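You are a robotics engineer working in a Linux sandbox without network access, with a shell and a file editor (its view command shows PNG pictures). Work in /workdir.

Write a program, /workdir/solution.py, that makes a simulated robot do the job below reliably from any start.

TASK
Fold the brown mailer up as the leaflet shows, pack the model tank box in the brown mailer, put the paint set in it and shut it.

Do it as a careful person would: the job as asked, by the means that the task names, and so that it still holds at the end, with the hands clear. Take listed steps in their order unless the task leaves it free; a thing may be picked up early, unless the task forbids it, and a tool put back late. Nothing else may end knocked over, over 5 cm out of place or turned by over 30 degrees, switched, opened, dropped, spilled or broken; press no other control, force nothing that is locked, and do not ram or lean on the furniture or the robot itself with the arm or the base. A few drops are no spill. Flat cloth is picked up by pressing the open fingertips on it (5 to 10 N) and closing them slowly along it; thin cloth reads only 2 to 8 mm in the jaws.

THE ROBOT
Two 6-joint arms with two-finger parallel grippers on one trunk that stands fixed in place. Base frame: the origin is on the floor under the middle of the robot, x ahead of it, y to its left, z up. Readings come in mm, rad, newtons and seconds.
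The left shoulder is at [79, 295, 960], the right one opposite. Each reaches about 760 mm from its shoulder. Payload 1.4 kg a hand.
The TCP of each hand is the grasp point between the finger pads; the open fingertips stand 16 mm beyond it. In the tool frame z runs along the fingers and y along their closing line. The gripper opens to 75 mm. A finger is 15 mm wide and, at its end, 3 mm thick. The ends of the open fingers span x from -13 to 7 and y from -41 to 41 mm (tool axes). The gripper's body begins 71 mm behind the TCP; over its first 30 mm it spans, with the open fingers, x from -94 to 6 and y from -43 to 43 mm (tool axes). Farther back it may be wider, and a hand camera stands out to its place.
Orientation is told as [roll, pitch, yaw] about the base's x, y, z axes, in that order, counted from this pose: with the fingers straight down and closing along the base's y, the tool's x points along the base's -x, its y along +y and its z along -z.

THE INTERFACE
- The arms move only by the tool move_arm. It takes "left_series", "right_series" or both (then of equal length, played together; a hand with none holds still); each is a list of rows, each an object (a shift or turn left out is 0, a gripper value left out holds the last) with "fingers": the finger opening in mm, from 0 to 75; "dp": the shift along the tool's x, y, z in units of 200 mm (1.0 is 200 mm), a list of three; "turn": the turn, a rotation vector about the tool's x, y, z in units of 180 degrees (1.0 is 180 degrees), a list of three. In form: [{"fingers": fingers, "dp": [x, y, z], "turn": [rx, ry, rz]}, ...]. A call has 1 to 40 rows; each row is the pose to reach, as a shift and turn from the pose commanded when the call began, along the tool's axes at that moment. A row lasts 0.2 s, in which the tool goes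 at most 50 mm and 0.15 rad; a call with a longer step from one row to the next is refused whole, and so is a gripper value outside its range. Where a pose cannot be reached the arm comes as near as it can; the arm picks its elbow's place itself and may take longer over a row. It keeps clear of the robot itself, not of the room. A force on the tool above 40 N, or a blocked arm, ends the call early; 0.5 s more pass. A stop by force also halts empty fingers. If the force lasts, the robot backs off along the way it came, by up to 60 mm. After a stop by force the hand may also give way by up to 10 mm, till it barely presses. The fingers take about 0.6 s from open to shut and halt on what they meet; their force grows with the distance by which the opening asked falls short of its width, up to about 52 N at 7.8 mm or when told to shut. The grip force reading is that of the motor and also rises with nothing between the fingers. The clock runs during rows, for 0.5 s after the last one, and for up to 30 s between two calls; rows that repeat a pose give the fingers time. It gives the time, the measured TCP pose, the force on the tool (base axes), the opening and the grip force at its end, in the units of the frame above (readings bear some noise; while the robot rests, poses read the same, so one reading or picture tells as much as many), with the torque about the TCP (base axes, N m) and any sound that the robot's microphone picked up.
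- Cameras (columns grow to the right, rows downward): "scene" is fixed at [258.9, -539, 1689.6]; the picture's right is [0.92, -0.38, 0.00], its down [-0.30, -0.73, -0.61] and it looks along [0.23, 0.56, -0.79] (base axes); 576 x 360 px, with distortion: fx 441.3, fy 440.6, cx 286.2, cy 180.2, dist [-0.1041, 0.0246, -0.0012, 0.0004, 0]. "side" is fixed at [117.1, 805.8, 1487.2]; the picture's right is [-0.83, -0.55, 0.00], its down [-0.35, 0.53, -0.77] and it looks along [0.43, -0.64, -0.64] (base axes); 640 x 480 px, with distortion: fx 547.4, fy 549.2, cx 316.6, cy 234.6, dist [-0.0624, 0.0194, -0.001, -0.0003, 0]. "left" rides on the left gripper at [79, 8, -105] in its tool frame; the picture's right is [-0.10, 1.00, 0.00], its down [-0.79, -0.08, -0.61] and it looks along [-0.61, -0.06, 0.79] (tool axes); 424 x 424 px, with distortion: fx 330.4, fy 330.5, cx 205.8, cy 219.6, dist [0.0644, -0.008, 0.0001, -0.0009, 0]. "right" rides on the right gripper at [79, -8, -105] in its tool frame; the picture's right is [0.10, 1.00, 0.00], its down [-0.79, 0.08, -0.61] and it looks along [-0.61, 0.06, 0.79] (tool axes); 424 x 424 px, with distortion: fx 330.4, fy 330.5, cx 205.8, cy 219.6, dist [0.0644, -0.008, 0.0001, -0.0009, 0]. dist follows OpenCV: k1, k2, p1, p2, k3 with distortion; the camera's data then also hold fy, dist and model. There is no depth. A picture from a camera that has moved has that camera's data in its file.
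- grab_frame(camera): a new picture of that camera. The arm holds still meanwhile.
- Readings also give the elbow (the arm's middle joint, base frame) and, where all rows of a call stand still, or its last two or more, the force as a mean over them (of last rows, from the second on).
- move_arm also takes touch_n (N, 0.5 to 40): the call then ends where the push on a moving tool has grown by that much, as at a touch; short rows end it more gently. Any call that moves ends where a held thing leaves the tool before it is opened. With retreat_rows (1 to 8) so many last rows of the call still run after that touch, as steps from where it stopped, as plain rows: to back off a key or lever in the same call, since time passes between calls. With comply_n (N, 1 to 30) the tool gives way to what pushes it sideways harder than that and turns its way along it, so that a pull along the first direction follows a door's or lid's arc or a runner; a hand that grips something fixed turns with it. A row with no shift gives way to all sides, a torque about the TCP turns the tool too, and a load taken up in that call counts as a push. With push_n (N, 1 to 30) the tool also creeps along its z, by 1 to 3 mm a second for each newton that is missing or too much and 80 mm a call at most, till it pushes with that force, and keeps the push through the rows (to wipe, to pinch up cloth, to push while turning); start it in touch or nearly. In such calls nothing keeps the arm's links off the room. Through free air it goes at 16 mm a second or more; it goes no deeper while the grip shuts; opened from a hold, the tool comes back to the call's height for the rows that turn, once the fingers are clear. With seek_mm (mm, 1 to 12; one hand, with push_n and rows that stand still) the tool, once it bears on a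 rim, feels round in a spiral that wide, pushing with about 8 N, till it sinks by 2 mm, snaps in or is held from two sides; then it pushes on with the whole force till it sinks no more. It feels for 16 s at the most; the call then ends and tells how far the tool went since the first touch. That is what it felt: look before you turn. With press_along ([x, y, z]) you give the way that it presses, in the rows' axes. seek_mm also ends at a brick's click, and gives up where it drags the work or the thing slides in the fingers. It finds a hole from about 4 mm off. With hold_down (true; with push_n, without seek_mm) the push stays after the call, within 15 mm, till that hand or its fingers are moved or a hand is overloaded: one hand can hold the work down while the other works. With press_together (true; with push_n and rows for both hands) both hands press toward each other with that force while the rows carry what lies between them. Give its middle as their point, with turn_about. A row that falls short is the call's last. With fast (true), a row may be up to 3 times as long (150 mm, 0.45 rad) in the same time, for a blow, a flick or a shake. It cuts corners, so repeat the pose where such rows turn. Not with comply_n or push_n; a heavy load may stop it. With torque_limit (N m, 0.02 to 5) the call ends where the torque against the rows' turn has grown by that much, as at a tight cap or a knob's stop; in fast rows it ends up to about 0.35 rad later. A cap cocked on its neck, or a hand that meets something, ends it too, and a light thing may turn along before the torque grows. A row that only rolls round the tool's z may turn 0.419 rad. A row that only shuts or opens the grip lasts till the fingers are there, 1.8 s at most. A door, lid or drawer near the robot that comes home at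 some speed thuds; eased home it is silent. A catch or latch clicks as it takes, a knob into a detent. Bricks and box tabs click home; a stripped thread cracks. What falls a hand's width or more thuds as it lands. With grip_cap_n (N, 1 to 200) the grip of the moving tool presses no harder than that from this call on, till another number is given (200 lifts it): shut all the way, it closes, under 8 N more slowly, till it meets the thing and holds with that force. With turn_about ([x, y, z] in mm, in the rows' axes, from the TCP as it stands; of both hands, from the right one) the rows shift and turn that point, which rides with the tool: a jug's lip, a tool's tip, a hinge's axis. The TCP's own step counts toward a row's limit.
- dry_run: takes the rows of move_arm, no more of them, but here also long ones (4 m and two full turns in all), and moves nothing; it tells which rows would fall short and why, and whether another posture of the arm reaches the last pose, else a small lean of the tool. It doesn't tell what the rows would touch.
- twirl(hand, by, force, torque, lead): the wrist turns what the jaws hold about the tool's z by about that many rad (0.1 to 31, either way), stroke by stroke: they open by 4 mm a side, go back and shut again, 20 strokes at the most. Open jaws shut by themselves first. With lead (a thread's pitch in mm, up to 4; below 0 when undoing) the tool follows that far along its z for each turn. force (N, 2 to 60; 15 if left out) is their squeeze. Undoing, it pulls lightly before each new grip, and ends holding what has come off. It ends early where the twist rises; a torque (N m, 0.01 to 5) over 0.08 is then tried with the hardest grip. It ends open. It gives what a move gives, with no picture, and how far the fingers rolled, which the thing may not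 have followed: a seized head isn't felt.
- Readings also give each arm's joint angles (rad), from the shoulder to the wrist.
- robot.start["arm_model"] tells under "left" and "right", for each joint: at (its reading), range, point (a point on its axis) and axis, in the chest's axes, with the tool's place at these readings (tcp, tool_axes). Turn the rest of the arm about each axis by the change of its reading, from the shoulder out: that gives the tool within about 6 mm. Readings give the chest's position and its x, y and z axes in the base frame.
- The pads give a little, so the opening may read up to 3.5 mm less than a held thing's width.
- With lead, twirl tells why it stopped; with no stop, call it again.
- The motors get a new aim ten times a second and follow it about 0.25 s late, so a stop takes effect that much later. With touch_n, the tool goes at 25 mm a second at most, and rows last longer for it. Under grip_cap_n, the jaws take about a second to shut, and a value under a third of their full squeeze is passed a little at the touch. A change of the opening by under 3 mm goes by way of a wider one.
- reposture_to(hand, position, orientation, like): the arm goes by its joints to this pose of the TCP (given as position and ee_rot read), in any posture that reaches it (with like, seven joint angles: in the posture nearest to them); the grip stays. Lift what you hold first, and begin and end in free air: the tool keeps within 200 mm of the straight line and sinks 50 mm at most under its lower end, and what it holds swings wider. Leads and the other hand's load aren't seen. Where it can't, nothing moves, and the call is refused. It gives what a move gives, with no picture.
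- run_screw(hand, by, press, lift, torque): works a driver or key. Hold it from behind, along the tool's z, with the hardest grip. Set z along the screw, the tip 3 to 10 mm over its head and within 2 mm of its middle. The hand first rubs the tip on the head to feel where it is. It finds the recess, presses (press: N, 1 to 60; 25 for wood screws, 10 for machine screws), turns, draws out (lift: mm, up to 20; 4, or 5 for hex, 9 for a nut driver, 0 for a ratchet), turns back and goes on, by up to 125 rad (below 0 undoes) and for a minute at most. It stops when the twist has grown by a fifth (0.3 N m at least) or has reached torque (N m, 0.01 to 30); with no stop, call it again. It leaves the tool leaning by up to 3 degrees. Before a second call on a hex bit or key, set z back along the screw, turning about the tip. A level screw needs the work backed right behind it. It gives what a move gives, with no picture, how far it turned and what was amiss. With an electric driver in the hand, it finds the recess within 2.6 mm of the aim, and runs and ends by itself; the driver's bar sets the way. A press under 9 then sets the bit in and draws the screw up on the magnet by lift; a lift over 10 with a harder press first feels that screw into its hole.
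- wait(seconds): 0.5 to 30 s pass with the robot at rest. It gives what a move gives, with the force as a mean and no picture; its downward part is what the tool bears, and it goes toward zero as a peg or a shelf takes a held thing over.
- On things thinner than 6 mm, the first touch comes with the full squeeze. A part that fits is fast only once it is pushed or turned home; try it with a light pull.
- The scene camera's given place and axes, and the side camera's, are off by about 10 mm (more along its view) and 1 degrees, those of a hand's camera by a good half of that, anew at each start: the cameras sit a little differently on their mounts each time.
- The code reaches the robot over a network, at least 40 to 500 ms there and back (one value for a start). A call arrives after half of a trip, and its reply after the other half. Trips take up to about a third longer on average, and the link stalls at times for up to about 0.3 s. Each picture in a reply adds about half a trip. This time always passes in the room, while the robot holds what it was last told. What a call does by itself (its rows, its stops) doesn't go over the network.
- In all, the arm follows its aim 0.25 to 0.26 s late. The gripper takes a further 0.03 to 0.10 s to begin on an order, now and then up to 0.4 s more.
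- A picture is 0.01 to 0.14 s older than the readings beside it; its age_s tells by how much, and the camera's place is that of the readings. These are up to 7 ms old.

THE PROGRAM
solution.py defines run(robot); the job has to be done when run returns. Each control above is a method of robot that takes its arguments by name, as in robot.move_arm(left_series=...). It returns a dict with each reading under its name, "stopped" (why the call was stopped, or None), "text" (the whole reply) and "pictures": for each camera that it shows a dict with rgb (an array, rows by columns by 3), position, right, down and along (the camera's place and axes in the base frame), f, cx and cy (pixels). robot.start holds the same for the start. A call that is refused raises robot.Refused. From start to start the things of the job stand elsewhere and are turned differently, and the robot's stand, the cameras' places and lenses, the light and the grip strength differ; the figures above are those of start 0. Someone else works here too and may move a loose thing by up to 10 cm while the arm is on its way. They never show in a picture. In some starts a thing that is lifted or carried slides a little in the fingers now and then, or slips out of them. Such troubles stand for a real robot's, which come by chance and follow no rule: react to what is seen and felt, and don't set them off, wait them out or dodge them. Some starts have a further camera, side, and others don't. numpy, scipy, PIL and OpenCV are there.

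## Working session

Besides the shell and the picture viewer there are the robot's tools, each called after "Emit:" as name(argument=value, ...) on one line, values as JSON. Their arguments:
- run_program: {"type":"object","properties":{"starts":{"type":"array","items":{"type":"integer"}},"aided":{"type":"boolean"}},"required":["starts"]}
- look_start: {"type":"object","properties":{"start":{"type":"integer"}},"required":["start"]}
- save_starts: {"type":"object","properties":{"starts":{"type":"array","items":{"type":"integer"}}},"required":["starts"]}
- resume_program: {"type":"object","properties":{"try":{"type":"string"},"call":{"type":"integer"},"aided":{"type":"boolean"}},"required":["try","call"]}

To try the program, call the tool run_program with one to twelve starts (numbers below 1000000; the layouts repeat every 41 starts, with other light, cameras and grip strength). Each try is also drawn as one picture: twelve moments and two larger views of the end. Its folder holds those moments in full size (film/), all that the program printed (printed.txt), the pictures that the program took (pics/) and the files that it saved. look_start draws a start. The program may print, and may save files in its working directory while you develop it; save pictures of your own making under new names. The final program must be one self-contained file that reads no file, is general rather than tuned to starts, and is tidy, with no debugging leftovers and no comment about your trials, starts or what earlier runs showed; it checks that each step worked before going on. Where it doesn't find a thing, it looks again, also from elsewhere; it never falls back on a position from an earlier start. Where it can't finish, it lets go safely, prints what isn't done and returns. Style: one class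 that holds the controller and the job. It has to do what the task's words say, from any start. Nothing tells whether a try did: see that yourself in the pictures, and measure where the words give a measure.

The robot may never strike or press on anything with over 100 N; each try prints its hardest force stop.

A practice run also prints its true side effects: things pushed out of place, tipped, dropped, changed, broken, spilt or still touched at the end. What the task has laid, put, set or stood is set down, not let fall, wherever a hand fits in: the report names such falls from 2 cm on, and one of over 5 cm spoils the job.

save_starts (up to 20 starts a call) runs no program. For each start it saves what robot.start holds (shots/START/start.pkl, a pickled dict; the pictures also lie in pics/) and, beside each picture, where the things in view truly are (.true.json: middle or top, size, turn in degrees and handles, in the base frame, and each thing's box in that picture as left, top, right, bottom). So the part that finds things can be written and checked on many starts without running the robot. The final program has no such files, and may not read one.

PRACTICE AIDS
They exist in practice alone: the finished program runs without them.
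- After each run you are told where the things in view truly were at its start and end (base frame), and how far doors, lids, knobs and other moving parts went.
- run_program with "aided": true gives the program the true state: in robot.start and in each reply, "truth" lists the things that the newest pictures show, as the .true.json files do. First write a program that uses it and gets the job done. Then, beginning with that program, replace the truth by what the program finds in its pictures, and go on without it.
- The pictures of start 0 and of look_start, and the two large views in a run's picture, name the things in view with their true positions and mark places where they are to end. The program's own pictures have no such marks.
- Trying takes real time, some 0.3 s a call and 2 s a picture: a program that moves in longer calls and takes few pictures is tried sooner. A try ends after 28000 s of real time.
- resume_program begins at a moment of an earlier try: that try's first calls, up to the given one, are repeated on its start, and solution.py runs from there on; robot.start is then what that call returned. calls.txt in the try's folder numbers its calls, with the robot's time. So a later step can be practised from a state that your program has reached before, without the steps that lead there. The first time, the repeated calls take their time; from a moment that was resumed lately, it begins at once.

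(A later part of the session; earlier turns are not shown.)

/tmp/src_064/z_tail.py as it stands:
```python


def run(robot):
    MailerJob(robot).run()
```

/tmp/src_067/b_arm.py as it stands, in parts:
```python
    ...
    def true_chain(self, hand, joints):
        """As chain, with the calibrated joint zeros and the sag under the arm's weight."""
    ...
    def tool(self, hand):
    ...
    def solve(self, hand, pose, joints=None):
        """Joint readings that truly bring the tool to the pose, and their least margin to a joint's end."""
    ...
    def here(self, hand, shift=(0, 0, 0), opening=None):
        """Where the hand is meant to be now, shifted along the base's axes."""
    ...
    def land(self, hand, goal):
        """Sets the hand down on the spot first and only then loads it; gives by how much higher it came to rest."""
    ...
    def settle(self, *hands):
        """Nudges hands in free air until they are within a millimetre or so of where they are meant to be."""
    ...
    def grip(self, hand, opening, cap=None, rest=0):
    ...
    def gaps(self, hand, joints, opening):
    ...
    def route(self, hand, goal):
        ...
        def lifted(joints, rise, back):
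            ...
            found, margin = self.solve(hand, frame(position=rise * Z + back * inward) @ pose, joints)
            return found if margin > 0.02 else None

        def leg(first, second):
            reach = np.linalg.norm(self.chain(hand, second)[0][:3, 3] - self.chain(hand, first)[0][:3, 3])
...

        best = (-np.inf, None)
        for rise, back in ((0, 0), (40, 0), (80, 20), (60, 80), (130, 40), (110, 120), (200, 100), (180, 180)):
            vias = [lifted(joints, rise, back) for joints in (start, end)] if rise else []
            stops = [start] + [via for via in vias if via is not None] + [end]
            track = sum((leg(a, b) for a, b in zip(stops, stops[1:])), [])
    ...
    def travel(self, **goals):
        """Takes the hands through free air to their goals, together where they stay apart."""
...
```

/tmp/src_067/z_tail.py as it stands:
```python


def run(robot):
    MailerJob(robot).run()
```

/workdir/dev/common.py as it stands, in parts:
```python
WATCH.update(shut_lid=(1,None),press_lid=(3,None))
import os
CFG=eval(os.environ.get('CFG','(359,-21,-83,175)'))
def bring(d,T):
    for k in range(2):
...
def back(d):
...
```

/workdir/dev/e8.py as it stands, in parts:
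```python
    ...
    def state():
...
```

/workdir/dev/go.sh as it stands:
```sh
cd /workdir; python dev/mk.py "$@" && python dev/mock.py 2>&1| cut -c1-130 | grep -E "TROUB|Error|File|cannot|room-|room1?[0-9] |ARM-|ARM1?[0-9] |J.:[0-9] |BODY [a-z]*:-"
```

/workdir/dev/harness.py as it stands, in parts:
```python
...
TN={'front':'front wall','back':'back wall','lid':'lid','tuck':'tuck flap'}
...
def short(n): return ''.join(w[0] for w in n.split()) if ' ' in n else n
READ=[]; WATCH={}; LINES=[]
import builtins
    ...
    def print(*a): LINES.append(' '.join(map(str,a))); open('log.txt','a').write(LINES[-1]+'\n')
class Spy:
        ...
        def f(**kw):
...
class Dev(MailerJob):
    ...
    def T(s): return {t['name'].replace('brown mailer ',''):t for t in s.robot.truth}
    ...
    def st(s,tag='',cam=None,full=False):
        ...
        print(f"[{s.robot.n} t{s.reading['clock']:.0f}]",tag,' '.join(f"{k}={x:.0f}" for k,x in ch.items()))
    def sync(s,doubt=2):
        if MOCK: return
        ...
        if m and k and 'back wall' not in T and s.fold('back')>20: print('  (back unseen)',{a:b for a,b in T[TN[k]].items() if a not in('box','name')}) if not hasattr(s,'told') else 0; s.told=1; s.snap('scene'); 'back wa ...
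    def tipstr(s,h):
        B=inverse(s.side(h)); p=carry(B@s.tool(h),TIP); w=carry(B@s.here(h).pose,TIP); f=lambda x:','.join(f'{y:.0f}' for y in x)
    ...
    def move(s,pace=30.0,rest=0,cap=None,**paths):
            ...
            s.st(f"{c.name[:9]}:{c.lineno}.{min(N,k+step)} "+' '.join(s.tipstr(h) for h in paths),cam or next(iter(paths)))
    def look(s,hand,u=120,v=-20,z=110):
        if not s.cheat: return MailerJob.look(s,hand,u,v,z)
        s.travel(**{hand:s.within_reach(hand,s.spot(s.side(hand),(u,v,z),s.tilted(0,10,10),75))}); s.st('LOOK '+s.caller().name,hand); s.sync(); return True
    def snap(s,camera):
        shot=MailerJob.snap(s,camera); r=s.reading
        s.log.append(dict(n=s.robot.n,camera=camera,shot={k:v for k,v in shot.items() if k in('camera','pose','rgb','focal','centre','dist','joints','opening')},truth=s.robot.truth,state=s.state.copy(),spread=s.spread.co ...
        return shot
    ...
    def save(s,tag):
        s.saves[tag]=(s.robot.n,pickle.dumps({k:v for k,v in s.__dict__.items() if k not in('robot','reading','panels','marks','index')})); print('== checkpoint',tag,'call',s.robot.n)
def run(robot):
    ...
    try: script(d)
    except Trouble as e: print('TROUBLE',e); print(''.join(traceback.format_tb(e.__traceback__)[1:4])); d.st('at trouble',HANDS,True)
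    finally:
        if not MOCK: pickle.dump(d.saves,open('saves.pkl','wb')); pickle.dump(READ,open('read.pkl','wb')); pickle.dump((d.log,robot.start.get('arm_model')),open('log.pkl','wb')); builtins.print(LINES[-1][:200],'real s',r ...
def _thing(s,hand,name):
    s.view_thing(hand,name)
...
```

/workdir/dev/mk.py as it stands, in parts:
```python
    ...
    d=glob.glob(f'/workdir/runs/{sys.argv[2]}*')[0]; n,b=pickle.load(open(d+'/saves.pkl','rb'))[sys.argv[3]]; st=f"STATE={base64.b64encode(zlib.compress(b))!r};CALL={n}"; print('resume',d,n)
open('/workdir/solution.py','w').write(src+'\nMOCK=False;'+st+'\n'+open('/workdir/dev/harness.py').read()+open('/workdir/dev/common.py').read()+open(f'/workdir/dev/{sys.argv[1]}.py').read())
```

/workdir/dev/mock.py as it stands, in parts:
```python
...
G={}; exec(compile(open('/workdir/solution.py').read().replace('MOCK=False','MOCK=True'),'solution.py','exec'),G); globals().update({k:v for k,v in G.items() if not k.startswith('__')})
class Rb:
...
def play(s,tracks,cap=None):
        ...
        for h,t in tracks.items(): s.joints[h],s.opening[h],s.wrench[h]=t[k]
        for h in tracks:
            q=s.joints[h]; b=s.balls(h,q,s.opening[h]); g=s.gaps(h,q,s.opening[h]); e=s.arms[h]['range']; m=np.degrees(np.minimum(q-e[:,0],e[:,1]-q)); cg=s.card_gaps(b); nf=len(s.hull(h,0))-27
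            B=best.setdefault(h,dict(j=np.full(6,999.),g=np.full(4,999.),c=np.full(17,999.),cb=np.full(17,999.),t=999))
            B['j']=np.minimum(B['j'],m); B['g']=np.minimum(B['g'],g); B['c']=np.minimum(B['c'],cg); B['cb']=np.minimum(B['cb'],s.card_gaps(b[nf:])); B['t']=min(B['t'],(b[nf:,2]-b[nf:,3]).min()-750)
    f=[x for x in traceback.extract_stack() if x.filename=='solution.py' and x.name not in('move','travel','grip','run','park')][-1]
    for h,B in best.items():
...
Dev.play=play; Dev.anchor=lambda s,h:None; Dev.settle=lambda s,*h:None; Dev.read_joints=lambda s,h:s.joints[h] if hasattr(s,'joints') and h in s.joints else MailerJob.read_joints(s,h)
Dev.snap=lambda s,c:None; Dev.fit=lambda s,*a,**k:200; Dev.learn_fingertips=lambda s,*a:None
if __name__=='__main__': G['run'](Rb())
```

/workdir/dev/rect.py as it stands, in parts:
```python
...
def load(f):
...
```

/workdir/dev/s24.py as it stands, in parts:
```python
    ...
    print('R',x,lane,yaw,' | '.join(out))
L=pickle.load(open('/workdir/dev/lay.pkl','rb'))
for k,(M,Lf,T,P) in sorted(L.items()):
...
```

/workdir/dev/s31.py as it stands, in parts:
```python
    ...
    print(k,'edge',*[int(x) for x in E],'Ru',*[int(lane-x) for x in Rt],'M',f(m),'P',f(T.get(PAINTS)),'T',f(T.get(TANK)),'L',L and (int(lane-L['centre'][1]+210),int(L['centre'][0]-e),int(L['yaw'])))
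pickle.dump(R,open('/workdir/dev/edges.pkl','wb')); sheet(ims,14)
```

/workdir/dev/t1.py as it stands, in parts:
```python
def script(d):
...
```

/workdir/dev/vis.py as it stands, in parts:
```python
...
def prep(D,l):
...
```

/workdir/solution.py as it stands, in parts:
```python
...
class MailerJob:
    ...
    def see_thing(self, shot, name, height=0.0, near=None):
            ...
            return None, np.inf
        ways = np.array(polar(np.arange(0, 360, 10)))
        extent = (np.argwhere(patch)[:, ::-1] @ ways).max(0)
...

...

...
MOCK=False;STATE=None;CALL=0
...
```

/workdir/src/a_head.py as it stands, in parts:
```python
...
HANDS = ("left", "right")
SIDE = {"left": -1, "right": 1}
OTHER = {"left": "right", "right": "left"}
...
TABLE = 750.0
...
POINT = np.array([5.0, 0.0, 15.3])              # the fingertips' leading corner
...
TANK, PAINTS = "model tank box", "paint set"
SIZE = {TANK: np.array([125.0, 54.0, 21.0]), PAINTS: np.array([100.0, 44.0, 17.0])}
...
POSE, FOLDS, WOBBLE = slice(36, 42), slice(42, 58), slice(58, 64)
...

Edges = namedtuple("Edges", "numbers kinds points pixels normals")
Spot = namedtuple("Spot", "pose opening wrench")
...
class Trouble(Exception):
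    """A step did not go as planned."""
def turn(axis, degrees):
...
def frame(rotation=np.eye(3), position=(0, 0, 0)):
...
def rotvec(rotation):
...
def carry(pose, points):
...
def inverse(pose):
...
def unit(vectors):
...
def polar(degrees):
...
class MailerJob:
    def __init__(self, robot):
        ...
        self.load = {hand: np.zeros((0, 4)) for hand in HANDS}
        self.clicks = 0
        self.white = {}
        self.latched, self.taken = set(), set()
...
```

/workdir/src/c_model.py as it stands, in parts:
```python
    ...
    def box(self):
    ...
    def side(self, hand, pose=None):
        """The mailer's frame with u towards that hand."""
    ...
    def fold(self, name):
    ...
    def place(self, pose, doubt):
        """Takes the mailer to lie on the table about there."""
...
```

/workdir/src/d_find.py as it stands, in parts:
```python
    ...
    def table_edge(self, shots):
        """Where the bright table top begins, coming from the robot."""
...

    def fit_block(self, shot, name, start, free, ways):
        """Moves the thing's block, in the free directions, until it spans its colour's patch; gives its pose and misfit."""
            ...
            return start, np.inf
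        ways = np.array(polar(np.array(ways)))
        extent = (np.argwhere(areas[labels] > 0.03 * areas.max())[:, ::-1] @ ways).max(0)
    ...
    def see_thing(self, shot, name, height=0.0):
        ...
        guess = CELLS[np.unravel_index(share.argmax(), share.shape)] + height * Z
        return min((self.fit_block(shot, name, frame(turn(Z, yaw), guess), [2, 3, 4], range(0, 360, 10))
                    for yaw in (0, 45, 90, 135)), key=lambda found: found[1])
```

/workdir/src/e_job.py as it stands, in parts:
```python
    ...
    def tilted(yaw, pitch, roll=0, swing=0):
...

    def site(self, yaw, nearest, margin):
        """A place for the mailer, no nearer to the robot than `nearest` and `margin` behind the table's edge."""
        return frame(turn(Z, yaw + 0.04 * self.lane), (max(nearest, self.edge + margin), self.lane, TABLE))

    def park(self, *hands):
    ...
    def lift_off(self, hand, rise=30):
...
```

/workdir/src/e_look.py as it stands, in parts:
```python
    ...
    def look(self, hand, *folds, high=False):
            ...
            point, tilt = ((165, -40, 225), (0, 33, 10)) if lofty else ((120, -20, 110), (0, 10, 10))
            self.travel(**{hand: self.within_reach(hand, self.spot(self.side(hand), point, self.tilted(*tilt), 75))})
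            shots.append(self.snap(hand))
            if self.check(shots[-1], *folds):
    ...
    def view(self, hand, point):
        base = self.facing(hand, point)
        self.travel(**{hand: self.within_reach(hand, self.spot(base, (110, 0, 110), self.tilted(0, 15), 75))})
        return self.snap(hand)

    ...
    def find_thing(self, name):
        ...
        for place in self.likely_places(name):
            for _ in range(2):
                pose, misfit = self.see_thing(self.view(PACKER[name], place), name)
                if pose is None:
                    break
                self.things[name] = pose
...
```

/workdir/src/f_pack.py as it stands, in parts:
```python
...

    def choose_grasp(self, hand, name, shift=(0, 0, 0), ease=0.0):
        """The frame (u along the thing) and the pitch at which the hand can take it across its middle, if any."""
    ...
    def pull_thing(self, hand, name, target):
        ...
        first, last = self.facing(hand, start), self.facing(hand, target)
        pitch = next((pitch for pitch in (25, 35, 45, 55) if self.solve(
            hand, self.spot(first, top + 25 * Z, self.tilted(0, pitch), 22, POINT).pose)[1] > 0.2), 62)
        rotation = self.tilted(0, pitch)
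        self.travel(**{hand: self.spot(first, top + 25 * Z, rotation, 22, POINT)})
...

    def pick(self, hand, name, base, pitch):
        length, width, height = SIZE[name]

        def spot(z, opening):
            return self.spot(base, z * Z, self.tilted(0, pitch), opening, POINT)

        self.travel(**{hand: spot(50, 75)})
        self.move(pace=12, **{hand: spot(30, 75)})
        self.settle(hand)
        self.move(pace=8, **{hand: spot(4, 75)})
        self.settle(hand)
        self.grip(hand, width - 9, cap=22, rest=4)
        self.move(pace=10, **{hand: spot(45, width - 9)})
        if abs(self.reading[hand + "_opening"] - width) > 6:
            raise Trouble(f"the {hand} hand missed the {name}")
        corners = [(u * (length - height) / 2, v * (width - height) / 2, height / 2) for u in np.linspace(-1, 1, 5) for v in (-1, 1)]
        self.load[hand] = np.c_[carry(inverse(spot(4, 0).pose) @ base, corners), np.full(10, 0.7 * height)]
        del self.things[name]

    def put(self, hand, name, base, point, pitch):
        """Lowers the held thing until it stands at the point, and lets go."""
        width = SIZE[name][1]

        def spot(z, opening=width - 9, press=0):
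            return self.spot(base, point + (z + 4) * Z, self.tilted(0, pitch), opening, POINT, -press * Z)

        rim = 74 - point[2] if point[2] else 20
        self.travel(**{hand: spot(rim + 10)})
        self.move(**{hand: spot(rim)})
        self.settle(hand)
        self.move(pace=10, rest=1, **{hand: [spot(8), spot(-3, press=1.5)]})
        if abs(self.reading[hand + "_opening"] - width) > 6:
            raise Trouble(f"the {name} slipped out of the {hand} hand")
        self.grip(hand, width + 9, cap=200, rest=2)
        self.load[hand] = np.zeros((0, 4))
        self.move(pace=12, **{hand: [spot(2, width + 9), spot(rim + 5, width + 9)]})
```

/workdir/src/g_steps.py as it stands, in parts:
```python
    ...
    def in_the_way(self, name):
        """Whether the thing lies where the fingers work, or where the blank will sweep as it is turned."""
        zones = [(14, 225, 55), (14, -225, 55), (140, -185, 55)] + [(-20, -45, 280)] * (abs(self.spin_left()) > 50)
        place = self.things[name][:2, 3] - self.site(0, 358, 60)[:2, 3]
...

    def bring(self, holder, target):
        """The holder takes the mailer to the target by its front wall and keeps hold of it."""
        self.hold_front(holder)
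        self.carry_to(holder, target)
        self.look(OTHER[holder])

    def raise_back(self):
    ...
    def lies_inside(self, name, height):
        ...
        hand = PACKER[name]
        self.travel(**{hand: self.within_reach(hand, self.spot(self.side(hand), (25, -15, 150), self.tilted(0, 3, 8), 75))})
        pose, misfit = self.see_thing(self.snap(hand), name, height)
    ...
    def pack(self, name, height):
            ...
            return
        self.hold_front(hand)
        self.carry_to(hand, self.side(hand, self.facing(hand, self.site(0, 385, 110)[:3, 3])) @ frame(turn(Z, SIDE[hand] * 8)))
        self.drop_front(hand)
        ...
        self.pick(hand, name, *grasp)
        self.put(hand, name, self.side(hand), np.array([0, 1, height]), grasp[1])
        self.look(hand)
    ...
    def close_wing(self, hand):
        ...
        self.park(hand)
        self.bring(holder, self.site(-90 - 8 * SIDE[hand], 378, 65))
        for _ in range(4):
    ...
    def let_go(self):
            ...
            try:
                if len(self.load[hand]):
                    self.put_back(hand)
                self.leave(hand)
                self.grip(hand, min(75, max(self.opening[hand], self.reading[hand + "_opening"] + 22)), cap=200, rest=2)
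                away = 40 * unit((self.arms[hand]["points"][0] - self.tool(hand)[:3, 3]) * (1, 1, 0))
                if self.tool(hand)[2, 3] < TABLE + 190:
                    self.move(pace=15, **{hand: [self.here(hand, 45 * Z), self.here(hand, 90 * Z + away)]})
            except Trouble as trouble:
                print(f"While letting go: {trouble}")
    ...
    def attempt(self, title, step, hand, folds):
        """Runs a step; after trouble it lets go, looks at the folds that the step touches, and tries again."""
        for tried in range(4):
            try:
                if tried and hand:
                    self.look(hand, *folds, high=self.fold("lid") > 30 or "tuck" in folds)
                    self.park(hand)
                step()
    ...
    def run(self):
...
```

View /tmp/m.png

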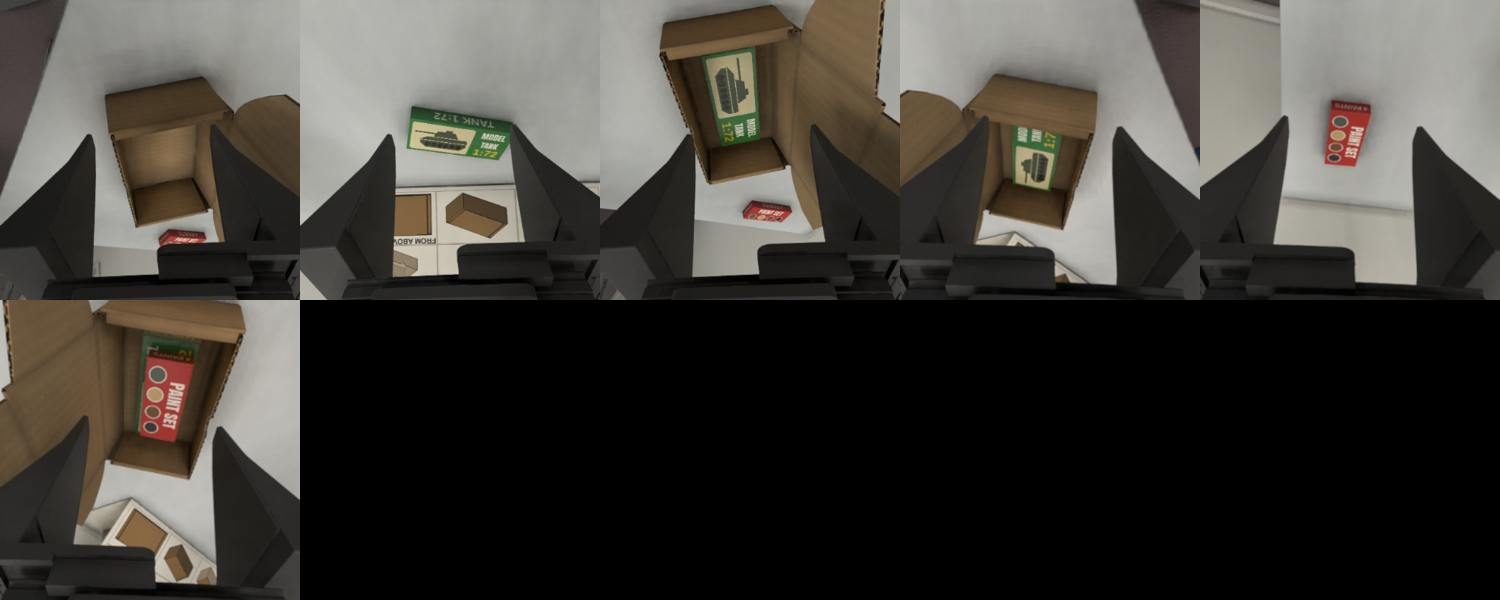

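```bash
cd /workdir; cat > dev/ed.py <<'E'
def edit(p,*pairs):
    p='/workdir/'+('' if '/' in p else 'src/')+p; s=open(p).read()
    for a,b in pairs:
        assert a in s,(p,a); s=s.replace(a,b)
    open(p,'w').write(s)
def cut(p,a,b,new=''):
    p='/workdir/'+('' if '/' in p else 'src/')+p; s=open(p).read(); i=s.index(a); j=s.index(b,i) if b else len(s); open(p,'w').write(s[:i]+new+s[j:])
E
cp dev/harness.py dev/harness_cheat.py; cp dev/common.py dev/common_cheat.py
cd dev; python - <<'E'
from ed import *
cut('f_pack.py',"    def pick(",None,'''    def pick(self, hand, name, base, pitch):
        length, width, height = SIZE[name]

        def spot(z, opening):
            return self.spot(base, z * Z, self.tilted(0, pitch), opening, POINT)

        self.travel(**{hand: spot(50, 75)})
        self.move(pace=12, **{hand: spot(30, 75)})
        self.settle(hand)
        self.move(pace=8, **{hand: spot(4, 75)})
        self.settle(hand)
        if self.tool(hand)[2, 3] - self.here(hand).pose[2, 3] > 8:
            raise Trouble(f"the {hand} hand came down on the {name}")
        if abs(self.grip(hand, width - 9, cap=22, rest=4) - width) > 6:
            raise Trouble(f"the {hand} hand missed the {name}")
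        held = inverse(spot(4, 0).pose) @ self.things.pop(name)
        corners = [(u * (length - height) / 2, v * (width - height) / 2, height / 2) for u in np.linspace(-1, 1, 5) for v in (-1, 1)]
        self.load[hand] = np.c_[carry(held, corners), np.full(10, 0.7 * height)]
        self.carried[hand] = Carried(name, held, base, pitch)
        self.move(pace=10, **{hand: spot(45, width - 9)})

    def slide(self, hand):
        """How the tool has to be moved to make up for the thing's having slid between the fingers."""
        name, held = self.carried[hand][:2]
        if abs(self.reading[hand + "_opening"] - SIZE[name][1]) > 6:
            self.unload(hand)
            raise Trouble(f"the {name} slipped out of the {hand} hand")
        pose, misfit = self.fit_block(self.snap(hand), name, self.tool(hand) @ held, [1, 3, 5])
        return held @ inverse(pose) @ self.tool(hand) if misfit < 3 else np.eye(4)

    def unload(self, hand):
        self.load[hand] = np.zeros((0, 4))
        del self.carried[hand]

    def put(self, hand, base, point):
        """Lowers the carried thing until it stands at the point, and lets go."""
        name, _, _, pitch = self.carried[hand]
        width, slide = SIZE[name][1], self.slide(hand)

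        def spot(z, opening=width - 9, press=0):
            plain = self.spot(base, point + (z + 4) * Z, self.tilted(0, pitch), opening, POINT, -press * Z)
            return plain._replace(pose=plain.pose @ slide)

        rim = 74 - point[2] if point[2] else 20
        self.travel(**{hand: spot(rim + 10)})
        slide = self.slide(hand)
        self.move(**{hand: spot(rim)})
        self.settle(hand)
        self.move(pace=10, rest=1, **{hand: [spot(8), spot(-3, press=1.5)]})
        if point[2] and self.tool(hand)[2, 3] - self.here(hand).pose[2, 3] > 14:
            self.move(pace=12, **{hand: spot(rim + 10)})
            raise Trouble(f"the {name} does not go down into the mailer")
        self.grip(hand, width + 9, cap=200, rest=2)
        self.unload(hand)
        self.move(pace=12, **{hand: [spot(2, width + 9), spot(rim + 5, width + 9)]})
''')
edit('a_head.py',('Edges = namedtuple','Carried = namedtuple("Carried", "name held origin pitch")\nEdges = namedtuple'),("        self.clicks = 0\n","        self.carried = {}\n        self.clicks = 0\n"))
edit('d_find.py',("name, start, free, ways):","name, start, free):"),("ways = np.array(polar(np.array(ways)))","ways = np.array(polar(np.arange(0, 360, 10)))"),(", [2, 3, 4], range(0, 360, 10))",", [2, 3, 4])"))
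edit('e_look.py',("(110, 0, 110), self.tilted(0, 15), 75))})\n        return self.snap","(75, 0, 115), self.tilted(0, 12), 75))})\n        return self.snap"),
('''        self.travel(**{hand: self.within_reach(hand, self.spot(base, (75, 0, 115), self.tilted(0, 12), 75))})
''','''        spots = [self.spot(base, (75 + 4 * (pitch - 12), 0, 115), self.tilted(0, pitch), 75) for pitch in (12, 20, 28, 36)]
        spot = next((spot for spot in spots if self.solve(hand, spot.pose)[1] > 0.2), spots[-1])
        self.travel(**{hand: self.within_reach(hand, spot)})
'''))
edit('g_steps.py',("(25, -15, 150), self.tilted(0, 3, 8)","(45, -8, 150), self.tilted(0, 5, 6)"),
("self.put(hand, name, self.side(hand), np.array([0, 1, height]), grasp[1])","self.put(hand, self.side(hand), np.array([0, 1, height]))"),
('''                if len(self.load[hand]):
                    self.put_back(hand)
''','''                if hand in self.carried:
                    self.put(hand, self.carried[hand].origin, np.zeros(3))
'''),
('''        for tried in range(4):
            try:
''','''        for tried in range(4):
            try:
                if self.carried:
                    raise Trouble("a hand is not free")
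'''))
cut('dev/harness.py',"    def sync(s","    def tipstr")
cut('dev/harness.py',"    def look(s,hand","    def snap",'''    def truth_pose(s):
        m=s.T().get('brown mailer'); return m and frame(turn(Z,m['yaw']),m['centre'])
    def fit(s,shot,reaches,courses=(),start=None):
        q=MailerJob.fit(s,shot,reaches,courses,start); T=s.T(); P=s.truth_pose(); names=[n for c in courses for n in c]; st=[f.name for f in traceback.extract_stack()[:-1] if f.name not in('run','attempt','check','fit_or_keep','look','bring')]
        o=f"[{s.robot.n} t{s.reading['clock']:.0f}] {st[-1][:10]} {shot['camera'][0]} q{q*100:.0f}"
        if P is not None:
            e=s.box()[:2,3]-P[:2,3]-s.bias; a=np.degrees(rotvec(s.box()[:3,:3]@P[:3,:3].T))[2]; t=T['brown mailer']['tilt']
            o+=f" e({e[0]:.0f},{e[1]:.0f},{a:.0f})"*int(np.linalg.norm(e)>4 or abs(a)>2)+f" tilt{t}"*int(t>0)
        for p in s.panels[1:]:
            n=p.name; t=T.get(TN[n],{}).get('now')
            if n in names or t is not None and abs(t-s.fold(n))>6 and not n.endswith(('top','inner')): o+=f" {short(n)}={s.fold(n):.0f}"+(f"/{t:.0f}" if t is not None and abs(t-s.fold(n))>2.5 else '')
        if st[-1]!='calibrate' or q<.5: print(o)
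        return q
    def mark_room(s,edge):
        MailerJob.mark_room(s,edge); P=s.truth_pose()
        if P is not None: s.bias=s.box()[:2,3]-P[:2,3]
        print('edge',edge,'box',s.box()[:2,3],np.degrees(s.state[POSE][2]).round(),'bias',np.array(s.bias))
    def search(s,shots,within=None):
        P=MailerJob.search(s,shots,within); within or print('  search',P[:2,3]); return P
    def thing_str(s,name,P,r):
        t=s.T().get(name)
        return f"{name[:5]} r{r:.1f}"+(f" at {P[:2,3].round()}" if P is not None else '')+(f" e{(carry(P,SIZE[name]*Z/2)-t['centre']-np.r_[s.bias,0]).round()} {(np.degrees(np.arctan2(P[1,0],P[0,0]))-t['yaw']+90)%180-90:.0f} tilt{t['tilt']}" if t and P is not None else '')
    def see_thing(s,shot,name,height=0.):
        P,r=MailerJob.see_thing(s,shot,name,height); c=traceback.extract_stack()[-2].name
        if c!='<genexpr>': print(f'[{s.robot.n}]',c,shot['camera'][0],s.thing_str(name,P,r))
        return P,r
    def fit_block(s,shot,name,start,free):
        P,r=MailerJob.fit_block(s,shot,name,start,free)
        if 1 in free: d=inverse(start)@P; print(f'[{s.robot.n}] in hand',d[:3,3],np.degrees(rotvec(d[:3,:3]))[1].round(),s.thing_str(name,P,r))
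        return P,r
    def pull_thing(s,hand,name,target): print('  pull',name[:5],target[:2].round()); MailerJob.pull_thing(s,hand,name,target)
    def let_go(s):
        e=sys.exc_info()[1]
        if e: print('  in',' '.join(f'{f.name}:{f.lineno}' for f in traceback.extract_tb(e.__traceback__)[1:] if f.name not in('move','play','play_rows','send')),*[s.tipstr(h) for h in HANDS]); MOCK or s.st('  truth',HANDS,True)
        MailerJob.let_go(s)
    def attempt(s,title,*a):
        if title in SKIP: return True
        s.save(title); return MailerJob.attempt(s,title,*a)
''')
edit('dev/harness.py',("READ=[];","READ=[]; SKIP=[];"),("; print('== checkpoint',tag,'call',s.robot.n)","; print('==',tag,s.robot.n)"),("'joints','opening')},truth","'joints','opening')},things=dict(s.things),room=(s.edge,s.lane),truth"),("'robot','reading','panels','marks','index'","'robot','reading','panels','marks','index','log'"),("[-6:-1]]))","[-7:-1]]))"))
cut('dev/harness.py',"    except Trouble as e: print('TROUBLE'",None,'''    finally:
        if not MOCK: d.st('end',None,True); pickle.dump(d.saves,open('saves.pkl','wb')); pickle.dump(READ,open('read.pkl','wb')); pickle.dump((d.log,robot.start.get('arm_model')),open('log.pkl','wb')); builtins.print(LINES[-2][:150],'troubles',sum(l.startswith('Could') for l in LINES))
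''')
open('common.py','w').write("import os\nCFG=eval(os.environ.get('CFG','(359,-21,-83,180,(369,354,121),(631,-86,11))'))\n")
open('t1.py','w').write("def script(d): d.run()\n")
cut('dev/mock.py',"Dev.snap=",None,'''if __name__=='__main__':
    Dev.snap=lambda s,c:{'camera':c}; Dev.fit=lambda s,*a,**k:1; Dev.learn_fingertips=lambda s,*a:None; Dev.table_edge=lambda s,a:CFG[3]
    Dev.search=lambda s,sh,w=None:s.box() if w else frame(turn(Z,CFG[2]),(*CFG[:2],750))
    def see(s,sh,n,h=0):
        c=CFG[4+(n==PAINTS)]; return (s.box() if h else s.things.get(n,frame(turn(Z,c[2]),(*c[:2],750)))),1
    Dev.see_thing=see; Dev.fit_block=lambda s,sh,n,p,f:(p,1); rs=Dev.roll_side
    def roll(s,h): rs(s,h); s.clicks+=1
    Dev.roll_side=roll
    G['run'](Rb())
''')
edit('dev/mock.py',("'run','park')","'run','park','leave','land','lift_off')"))
edit('dev/go.sh',('TROUB|','Could|While|Not done|packed and|pull [mp]|  in |'))
E
cd ..; sh dev/go.sh t1
cat > dev/s33.py <<'E'
from vis import *
rng=np.random.default_rng(0)
for d in sorted(glob.glob('/workdir/runs/067*')):
    L,am=pickle.load(open(d+'/log.pkl','rb')); C=[l for l in L if 'calibrate' in l['where']]; ref=L[len(C)]['state']; m=[t for t in C[0]['truth'] if t['name']=='brown mailer'][0]
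    rb=Rb(); rb.start=dict(Rb.start,arm_model=am); D=MailerJob(rb); a=rng.uniform(0,360); D.place(frame(turn(Z,m['yaw']+rng.uniform(-4,4)),np.add(m['centre'],(*(50*np.array(polar(a))),0))),30)
    it=iter(C); D.travel=lambda **k:None; D.within_reach=lambda h,s:s; D.snap=lambda c:prep(D,next(it)); Q=[]; f=D.fit; D.fit=lambda *a,**k:(Q.append(f(*a,**k)),Q[-1])[1]; t=time.time()
    S=D.calibrate(); D.lane=m['centre'][1]; D.edge=D.table_edge(S); T={t['name']:t for l in C for t in l['truth']}
    o=''
    for n in SIZE:
        P,r=min((D.see_thing(s,n) for s in S),key=lambda f:f[1]); o+=f" {r:.1f} {P is not None and n in T and (P[:2,3]-T[n]['centre'][:2])}"
    print(d[-8:],(np.array(Q)*100).astype(int),D.state[POSE][3:5]-m['centre'][:2],'dz',np.degrees(abs(D.state-ref)[:12].max()).round(1),'edge',D.edge,o,round(time.time()-t))
E
cd dev; python s33.py
```

```text
  File "/workdir/dev/mock.py", line 30, in <module>
  File "solution.py", line 1826, in run
  File "solution.py", line 1831, in script
  File "solution.py", line 1721, in run
  File "solution.py", line 1808, in attempt
  File "solution.py", line 1700, in attempt
  File "solution.py", line 1486, in make_room
  File "solution.py", line 1480, in in_the_way
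TypeError: can't multiply sequence by non-int of type 'numpy.bool'
start102 [73 71 68 63 54 56 57 58 70 73] [1.1 3. ] dz 0.3 edge 227.5  3.1 [-37.1 -36.4] 1.4 [-1.8 10.2] 9
_start43 [73 75 64 65 62 76 64 64 73 79] [ 6.3 -5.5] dz 0.2 edge 242.5  2.9 [11.3  1.6] 1.5 [  0.2 -10.1] 10
_start47 [67 68 63 69 66 64 60 58 72 80] [1.5 6.1] dz 0.1 edge 177.5  2.4 [ -7.4 -16.6] 0.9 [-5.6 12.7] 10
_start51 [67 75 74 63 61 56 67 72 71 71] [ 5.9 -4.7] dz 0.1 edge 192.5  0.6 [11.4 -1. ] 1.4 [  6.1 -20.1] 8
_start73 [73 75 64 72 61 65 61 63 74 76] [-3.8  6.6] dz 0.2 edge 222.5  1.6 [-14.9  -9.7] 2.5 [0.8 7.9] 9
_start85 [68 64 66 74 51 47 70 66 68 57] [-7.9 -2.6] dz 0.3 edge 222.5  1.2 [ -6.2 -11.8] 1.5 [-11.5  -6.2] 10
_start94 [77 76 64 65 68 67 64 61 76 75] [1.3 1.9] dz 0.2 edge 227.5  1.7 [-5.5 12.2] 1.1 [ 8.1 -7.4] 9
_start97 [73 64 64 72 67 65 63 59 77 76] [0.9 9.1] dz 0.2 edge 177.5  1.3 [-9.1 20.5] 2.4 [ 1.9 12.2] 10
```

```bash
cd /workdir/dev; python - <<'E'
from ed import *
edit('g_steps.py',("[(14, 225, 55), (14, -225, 55), (140, -185, 55)] + [(-20, -45, 280)] * (abs(self.spin_left()) > 50)","[(14, 225, 55), (14, -225, 55), (140, -185, 55), (-20, -45, 280 if abs(self.spin_left()) > 50 else 0)]"))
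E
cat > all.py <<'E'
"mock on many layouts"
import pickle,sys,subprocess,os,re,collections,numpy as np
from concurrent.futures import ThreadPoolExecutor
L=pickle.load(open('/workdir/dev/lay.pkl','rb')); R=pickle.load(open('/workdir/dev/edges.pkl','rb'))
def go(k):
    M,_,T,P=L[k]; f=lambda t:(*t['centre'][:2],t['yaw']); e=min((180,230,280,330),key=lambda x:abs(x+4-R[k][0]))
    o=subprocess.run(['python','/workdir/dev/mock.py'],env=dict(os.environ,CFG=str((*f(M),e,f(T),f(P))),OMP_NUM_THREADS='1',OPENBLAS_NUM_THREADS='1'),capture_output=True,text=True); o=o.stdout+o.stderr; open(f'/tmp/mock{k}.txt','w').write(o); W={}
    for l in o.split('\n'):
        if re.search('Could|While|Not done|Error|  in ',l): W.setdefault(l[:110],'')
        for m in re.findall(r'room-\d+|room[0-7] |ARM-\d+|ARM\d |J.:[0-3] ',l): W[l.split(':')[0]+' '+l.split()[1]+' '+re.sub(r'-?\d+ ?$','',m)]=re.search(r'-?\d+ ?$',m)[0].strip()
    return f"{k} ({M['centre'][0]:.0f},{M['centre'][1]:.0f},{M['yaw']:.0f}) e{e} pulls{o.count('  pull ')} "+'; '.join(a+b for a,b in W.items())[:420]
for s in ThreadPoolExecutor(2).map(go,[int(k) for k in sys.argv[1:]] or range(41)): print(s,flush=True)
E
cd ..; python dev/mk.py t1; time python dev/all.py 6 0 13 18 29 38 23 14
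```

```text
6 (359,-21,-83) e180 pulls0 pick l room-2; pick r room-2
0 (451,-37,-124) e280 pulls1 look r J7:2; pick l room-2; pull_thing r room-2; pick r room-2
13 (471,-92,-74) e330 pulls0 hold_down l room2; press_back l room2; nudge_back r J5:1; look r J5:2; pick l room-2; Could not pack the paint set yet: the right hand cannot reach [ 408. -169.  866.];   in pack:1615 hold_front:1055 travel:433 route:396 l(399,118,174) m(0,0,0) F(1,-0,-1) g75.0/50 r(86,-236,174); While letting go: the left hand cannot reach [ 260.  300. 1030.]; While letting go: the right hand cannot reach [ 260. -300. 1030.]; Not do
18 (483,-31,14) e230 pulls2 pull_thing l room6; Could not lay the blank out yet: the right hand cannot reach [ 350. -170.  880.];   in lay_out:1512 look:1195 travel:433 route:396 l(-57,373,174) m(0,0,0) F(0,1,-1) g75.0/50 r(5,2,30) m(0,0,0); While letting go: the left hand cannot reach [ 260.  300. 1030.]; look r J7:3; pick l room-2; view r J5:2; pull_thing r room-2; pick r room-2
29 (502,38,67) e330 pulls1 Could not lay the blank out yet: the right hand cannot reach [ 350. -170.  880.];   in lay_out:1512 look:1195 travel:433 route:396 l(29,320,174) m(0,0,0) F(0,1,-1) g75.0/50 r(5,0,30) m(0,0,0) ; While letting go: the left hand cannot reach [ 260.  300. 1030.]; look l J5:2; pick l room-2; hold_front r J5:1; hold_front r J7:3; pull_thing r room-2; pick r room-2; Could not shut the lid yet: the right hand cannot reach [4
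38 (396,11,150) e180 pulls3 pull_thing l room-2; pull_thing r room-2; look l J5:1; pick l room-2; put l J5:1; pick r room-2
23 (367,-165,-83) e230 pulls1 nudge_back r J5:2; look r J5:2; pull_thing l room-2; pick l room-2; view r J5:3; pick r room-2
14 (458,8,-67) e330 pulls2 look l J5:3; pull_thing l room-2; pick l room-2; hold_front r J7:2; carry_to r J7:3; pull_thing r room-2; pick r room-2
real	4m0.803s
user	7m36.083s
sys	0m1.061s
```

```bash
cd /workdir; grep -A1 -E "Could" /tmp/mock29.txt | cut -c1-150 | sed -n 4,7p; for k in 0 13 23 14 38; do echo "-- $k"; grep -B1 -E "J.:[0-3] " /tmp/mock$k.txt | cut -c1-42 | grep -v '^--' | paste - - | head -6; done; grep -E "ARM" /tmp/mock23.txt | cut -c1-50 | head -8; grep -h -B3 "pull_thing l" /tmp/mock23.txt | cut -c1-60 | head -5
```

```text
Could not shut the lid yet: the right hand cannot reach [486.   1. 958.]
  in shut:1661 shut_lid:1415 travel:433 route:396 l(81,-27,65) m(0,0,0) F(0,-0,-1) g30.0/50 r(165,-40,225) m(0,0,0) F(0,0,0) g75.0/50
--
Could not shut the lid yet: the right hand cannot reach [486.   1. 958.]
-- 0
stroke_ear:1101 r n11 J4:23    fing rbe:-3	look:1195 r n25 J7:2    fing  
-- 13
look:1195 r n7 J7:32    fing  	nudge_back:1042 r n16 J5:1    fing  
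nudge_back:1043 r n19 J5:13    fing rw:-9,	look:1195 r n16 J5:2    fing  
-- 23
look:1195 r n7 J7:29    fing  	nudge_back:1042 r n15 J5:2    fing  
nudge_back:1043 r n19 J5:14    fing rw:-9,	look:1195 r n15 J5:2    fing  
look:1195 r n7 J4:38    fing  	view:1224 r n20 J5:3    fing  
-- 14
stroke_ear:1101 l n11 J4:30    fing lbe:-3	look:1195 l n27 J5:3    fing  
pack:1612 l n7 J5:22    fing  	hold_front:1055 r n11 J7:2    fing  
hold_front:1056 r n4 J7:2    fing front:4 	hold_front:1059 r n3 J7:2    fing front:4 
hold_front:1060 r n13 J7:2    fing front:-	carry_to:1067 r n1 J7:3    fing front:-2 
-- 38
stroke_ear:1101 l n11 J4:25    fing lbe:-3	look:1195 l n31 J5:1    fing  
pick:1304 l n5 J4:44 room28   fing  	put:1329 l n24 J5:1    fing  
swing_front:963 r n11 J4:21 room16 ARM40  fing fro
look:1195 r n6 J5:30  ARM12  fing rw:-3 
hold_side:1371 l n10 J6:37  ARM14  fing  
```

```bash
cd /workdir/dev; python - <<'E'
from ed import *
edit('b_arm.py',("return found if margin > 0.02 else None","return found if margin > 0.08 else None"))
edit('e_job.py',('''    def site(self, yaw, nearest, margin):''','''    def site(self, yaw, nearest, margin, rightward=0):'''),
('''        return frame(turn(Z, yaw + 0.04 * self.lane), (max(nearest, self.edge + margin), self.lane, TABLE))''','''        lane = self.lane - rightward
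        return frame(turn(Z, yaw + 0.04 * lane), (max(nearest, self.edge + margin), lane, TABLE))'''))
edit('e_look.py',('''            self.travel(**{hand: self.within_reach(hand, self.spot(self.side(hand), point, self.tilted(*tilt), 75))})
''','''            off = (np.degrees(self.state[POSE][2]) + 270) % 360 - 180
            base = self.side(hand, frame(turn(Z, np.clip(off, -40, 40) * (abs(off) < 50) - 90), self.box()[:3, 3]))
            self.travel(**{hand: self.within_reach(hand, self.spot(base, point, self.tilted(*tilt), 75))})
'''))
edit('g_steps.py',('''                away = 40 * unit((self.arms[hand]["points"][0] - self.tool(hand)[:3, 3]) * (1, 1, 0))
                if self.tool(hand)[2, 3] < TABLE + 190:
                    self.move(pace=15, **{hand: [self.here(hand, 45 * Z), self.here(hand, 90 * Z + away)]})
''','''                for _ in range(2):
                    if self.gaps(hand, self.joints[hand], self.opening[hand])[:3].min() < 25:
                        self.move(pace=15, **{hand: self.here(hand, 45 * Z)})
'''),
('''        self.hold_front(holder)
        self.carry_to(holder, target)
        self.look(OTHER[holder])
''','''        self.take_front(holder)
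        self.carry_to(holder, target)
        self.look(OTHER[holder])
'''),
('''    def bring(self''','''    def take_front(self, hand):
        """Takes hold of the front wall; if that is turned too far away, the other hand first turns it back."""
        if min(self.solve(hand, self.on_front(hand, rise=rise).pose)[1] for rise in (0, 75)) < 0.15:
            other = OTHER[hand]
            self.park(hand)
            self.hold_front(other)
            self.carry_to(other, self.site(-90, 372, 65))
            self.drop_front(other)
            self.look(other)
            self.park(other)
        self.hold_front(hand)

    def bring(self'''),
("        self.hold_front(hand)\n        self.carry_to(hand, self.side(hand, self.facing(hand, self.site(0, 385, 110)","        self.take_front(hand)\n        self.carry_to(hand, self.side(hand, self.facing(hand, self.site(0, 385, 90)"),
("self.site(-90 - 8 * SIDE[hand], 378, 65))","self.site(-90 - 8 * SIDE[hand], 378, 62, np.clip(self.lane + 20, 0, 85) * (hand == \"right\")))"))
edit('dev/mock.py',("        for h in tracks:\n            q=","        for h in tracks if k%3==0 or k==N-1 else ():\n            q="))
edit('dev/all.py',("        for m in re.findall","        if l.startswith(('pick','pull_thing')): l=re.sub('room-2 ','',l)\n        for m in re.findall"))
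E
cd ..; python dev/mk.py t1; time timeout 570 python dev/all.py 13 29 14 18 9 39 22 36 21 25 1 7 31 34 24 30 33 5 11 26
```

```text
13 (471,-92,-74) e330 pulls0 hold_down l room2; press_back l room2
29 (502,38,67) e330 pulls1 
14 (458,8,-67) e330 pulls2 
18 (483,-31,14) e230 pulls2 pull_thing l room6
9 (456,76,-101) e330 pulls1 
39 (486,66,-101) e280 pulls2 hold_down l room6; press_back l room6
22 (470,-41,-77) e280 pulls0 
36 (421,-121,-85) e280 pulls0 
21 (466,30,14) e230 pulls2 
25 (330,101,-98) e180 pulls2 pull_thing l room6
1 (441,35,-84) e280 pulls2 
7 (444,130,-117) e280 pulls4 Could not make room yet: the right hand cannot reach [ 631. -125.  779.];   in make_room:1495 pull_thing:1816 pull_thing:1284 l(86,-205,174) m(0,0,0) F(0,-1,-1) g75.0/50 r(166,230,15) ; let_go r room7; Not done: make room; lay the blank out; raise the front wall; raise the back wall; close the right side; close
31 (452,117,-95) e280 pulls4 Could not make room yet: the right hand cannot reach [622. -97. 779.];   in make_room:1495 pull_thing:1816 pull_thing:1284 l(169,-167,174) m(0,0,0) F(0,-0,-1) g75.0/50 r(197,175,15); let_go r room7; Not done: make room; lay the blank out; raise the front wall; raise the back wall; close the right side; close
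34 (411,-54,-78) e280 pulls0 
24 (417,3,-70) e280 pulls0 pick l room6
30 (289,29,-111) e180 pulls2 Could not pack the paint set yet: the right hand finds no clear way;   in pack:1647 put:1332 travel:433 route:428 l(167,-230,174) m(0,0,0) F(0,-1,-1) g75.0/50 r(48,251,48) m(0,0,0
33 (305,57,-99) e180 pulls2 
5 (470,-118,-70) e230 pulls1 hold_down l room-0; press_back l room-0
11 (391,108,-103) e230 pulls4 Could not make room yet: the right hand cannot reach [ 631. -117.  779.];   in make_room:1495 pull_thing:1816 pull_thing:1284 l(167,-132,174) m(0,0,0) F(0,-1,-1) g75.0/50 r(183,195,15); let_go r room7; Not done: make room; lay the blank out; raise the front wall; raise the back wall; close the right side; close
26 (336,17,-71) e180 pulls2 roll_side l room3
real	6m31.411s
user	12m18.136s
sys	0m2.892s
```

```bash
cd /workdir/dev; python - <<'E'
from ed import *
edit('f_pack.py',('''        pitch = next((pitch for pitch in (25, 35, 45, 55) if self.solve(
            hand, self.spot(first, top + 25 * Z, self.tilted(0, pitch), 22, POINT).pose)[1] > 0.2), 62)
''','''        pitch = next((pitch for pitch in (25, 35, 45, 55) if all(self.solve(
            hand, self.spot(base, top + 30 * Z, self.tilted(0, pitch), 22, POINT).pose)[1] > 0.2 for base in (first, last))), 62)
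'''))
edit('b_arm.py',('''        for rise, back in ((0, 0), (40, 0), (80, 20), (60, 80), (130, 40), (110, 120), (200, 100), (180, 180)):
            vias = [lifted(joints, rise, back) for joints in (start, end)] if rise else []
''','''        detours = [(0, 0), (40, 0), (80, 20), (60, 80), (130, 40), (110, 120), (200, 100), (180, 180)]
        for n, (rise, back) in enumerate(detours + detours[1:5]):
            vias = [lifted(joints, rise, back) for joints in (start, end)] if rise else []
            if n >= len(detours):
                wide = frame(self.true_chain(hand, (start + end) / 2)[0][:3, :3], (430, self.lane - SIDE[hand] * 290, 900))
                found, margin = self.solve(hand, wide)
                vias.insert(1, found if margin > 0.08 else None)
'''))
E
cd ..; python dev/mk.py t1; grep -B2 -E "room-?[0-7] " /tmp/mock5.txt | grep -E "^(hold_down|press_back)" | cut -c1-80 | head -4; grep -h -E "room-?[0-7] " /tmp/mock26.txt | cut -c1-60 | head -3; grep -h "pull " /tmp/mock26.txt /tmp/mock5.txt;  time timeout 570 python dev/all.py 7 31 30 11 2 3 4 8 10 12 15 16 17 19 20 27 28 32 35 37 40
```

```text
hold_down:882 l n14 J7:39 room23   fing front:6 
hold_down:883 l n5 J7:42 room-0  bodytable15 fing li:-1,lt:2 
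hold_down:883 l n3 J7:42 room-0  bodytable15 fing li:-1,lt:2 
press_back:1031 r n2 J4:47    fing  
pull_thing:1282 r n5 J4:69 room-2   fing  
pull_thing:1282 r n2 J4:69 room-2   fing  
pull_thing:1284 r n14 J4:34 room-2   fing  
  pull paint [ 633. -173.]
  pull paint [ 556. -173.]
  pull paint [ 529. -268.]
7 (444,130,-117) e280 pulls1 pull_thing r room3
31 (452,117,-95) e280 pulls1 
30 (289,29,-111) e180 pulls2 Could not pack the paint set yet: the right hand finds no clear way;   in pack:1652 put:1337 travel:438 route:433 l(167,-230,174) m(0,0,0) F(0,-1,-1) g75.0/50 r(48,251,48) m(0,0,0
11 (391,108,-103) e230 pulls2 pick l room-3; Could not pack the model tank box yet: the left hand finds no clear way;   in pack:1652 put:1337 travel:438 route:433 l(113,281,47) m(0,0,0) F(1,0,-1) g53.0/50 r(191,-351,174) m(0,0,0
2 (356,-88,-91) e230 pulls2 
3 (349,-78,-59) e230 pulls0 
4 (454,-48,-87) e230 pulls2 
8 (349,1,-99) e180 pulls2 pull_thing l room7
10 (328,-25,-118) e180 pulls0 
12 (363,-13,-88) e230 pulls1 hold_down l room-6; press_back l room-6
15 (352,-45,-82) e280 pulls0 
16 (387,73,-100) e180 pulls2 pull_thing l room-24
17 (345,-36,-87) e230 pulls1 
19 (419,-96,-88) e180 pulls2 pull_thing l room4; view l room6
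20 (353,33,-95) e230 pulls1 Could not pack the paint set yet: the right hand finds no clear way;   in pack:1652 put:1337 travel:438 route:433 l(165,-227,174) m(0,0,0) F(0,-1,-1) g75.0/50 r(17,240,47) m(0,0,0
27 (312,-88,-83) e180 pulls2 pull_thing l room3; view l room6
28 (321,99,-81) e180 pulls2 
32 (367,-10,-92) e230 pulls2 
35 (354,-37,-105) e180 pulls2 pull_thing l room4; view l room7
37 (462,-80,-56) e230 pulls0 hold_down l room-5; press_back l room-5
40 (379,-60,-82) e180 pulls2 pull_thing l room3; view l room6
real	6m44.205s
user	12m48.678s
sys	0m2.368s
```

```bash
cd /workdir/dev; python - <<'E'
from ed import *
edit('b_arm.py',("(430, self.lane - SIDE[hand] * 290, 900))","carry(self.side(hand), (235, 40, 120)))"))
cut('f_pack.py',"    def choose_grasp","    def pick(",'''    def ease(self, hand, name, spots):
        """Above zero if the hand reaches all these spots at the thing and keeps clear of everything else there."""
        pose, found = self.things.pop(name), [self.solve(hand, spot.pose) for spot in spots]
        clear = min(self.gaps(hand, joints, spots[0].opening)[1:].min() for joints, _ in found)
        self.things[name] = pose
        return min(min(margin for _, margin in found) - 0.15, (clear - 8) / 80, 0.2)

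    def choose_grasp(self, hand, name, shift=(0, 0, 0), least=0.0):
        """The frame (u along the thing) and the pitch at which the hand can take it across its middle, if any."""
        options = []
        for pitch in (20, 30, 10, 40):
            for flip in (0, 180):
                base = self.side(hand, frame(position=shift) @ self.things[name] @ frame(turn(Z, flip)))
                spots = [self.spot(base, z * Z, self.tilted(0, pitch), 75, POINT) for z in (4, 50)]
                options.append((self.ease(hand, name, spots), base, pitch))
        ease, base, pitch = max(options, key=lambda option: option[0])
        return (base, pitch) if ease > least else None

    def pull_thing(self, hand, name, target):
        """Slides the thing to the target under two fingertips."""
        start, top = self.things[name][:3, 3], SIZE[name] * Z
        first, last = self.facing(hand, start), self.facing(hand, target)
        rotation = max((self.tilted(0, pitch) for pitch in (22, 10, 32, 42, 52, 60)), key=lambda rotation: self.ease(
            hand, name, [self.spot(base, top + z * Z, rotation, 22, POINT) for base in (first, last) for z in (0, 30)]))
        self.travel(**{hand: self.spot(first, top + 25 * Z, rotation, 22, POINT)})
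        self.settle(hand)
        top = top + Z * self.land(hand, self.spot(first, top, rotation, 22, POINT, -7 * Z))
        pull = 3.2 * unit(-carry(inverse(last), start))
        self.move(pace=12, rest=1, **{hand: self.spot(last, top, rotation, 22, POINT, pull - 7 * Z)})
        self.lift_off(hand)
        self.things[name] = frame(self.things[name][:3, :3], target)

''')
edit('g_steps.py',("(14, -225, 55), (140","(20, 302, 35), (14, -225, 55), (140"))
edit('dev/all.py',("re.sub('room-2 ','',l)","re.sub('room-[23] ','',l)"))
E
cd ..; python dev/mk.py t1; time timeout 570 python dev/all.py 30 11 20 16 12 37 0 38
```

```text
30 (289,29,-111) e180 pulls2 Could not pack the paint set yet: the right hand finds no clear way;   in pack:1657 put:1342 travel:438 route:433 l(167,-230,174) m(0,0,0) F(0,-1,-1) g75.0/50 r(48,251,48) m(0,0,0
11 (391,108,-103) e230 pulls2 Could not pack the model tank box yet: the left hand finds no clear way;   in pack:1657 put:1342 travel:438 route:433 l(113,281,47) m(0,0,0) F(1,0,-1) g53.0/50 r(191,-351,174) m(0,0,0
20 (353,33,-95) e230 pulls2 Could not pack the paint set yet: the right hand finds no clear way;   in pack:1657 put:1342 travel:438 route:433 l(165,-227,174) m(0,0,0) F(0,-1,-1) g75.0/50 r(17,240,47) m(0,0,0
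16 (387,73,-100) e180 pulls2 
12 (363,-13,-88) e230 pulls2 
37 (462,-80,-56) e230 pulls1 
0 (451,-37,-124) e280 pulls1 
38 (396,11,150) e180 pulls3 
real	3m8.580s
user	5m31.784s
sys	0m0.973s
```

```bash
cd /workdir/dev; python - <<'E'
from ed import *
cut('b_arm.py',"            if n >= len(detours):","            stops = ",'''            if n >= len(detours):
                vias[1:1] = [beside(joints) for joints in (start, end)]
''')
edit('b_arm.py',('''        def leg(first''','''        def beside(joints):
            pose, base = self.true_chain(hand, joints)[0], self.side(hand)
            ahead = np.clip(carry(inverse(base), pose[:3, 3])[1], -30, 200)
            found, margin = self.solve(hand, self.spot(base, (250, ahead - 15, 110), self.tilted(0, 10), 0).pose)
            return found if margin > 0.08 else None

        def leg(first'''),("detours + detours[1:5]","detours + detours[:4]"))
E
cd ..; python dev/mk.py t1; time timeout 570 python dev/all.py 30 11 20 6
```

```text
30 (289,29,-111) e180 pulls2 
11 (391,108,-103) e230 pulls2 Could not pack the model tank box yet: the left hand finds no clear way;   in pack:1661 put:1346 travel:442 route:437 l(113,281,47) m(0,0,0) F(1,0,-1) g53.0/50 r(191,-351,174) m(0,0,0
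20 (353,33,-95) e230 pulls2 Could not pack the paint set yet: the right hand finds no clear way;   in pack:1661 put:1346 travel:442 route:437 l(165,-227,174) m(0,0,0) F(0,-1,-1) g75.0/50 r(17,240,47) m(0,0,0
6 (359,-21,-83) e180 pulls1 
real	1m16.716s
user	2m27.655s
sys	0m0.614s
```

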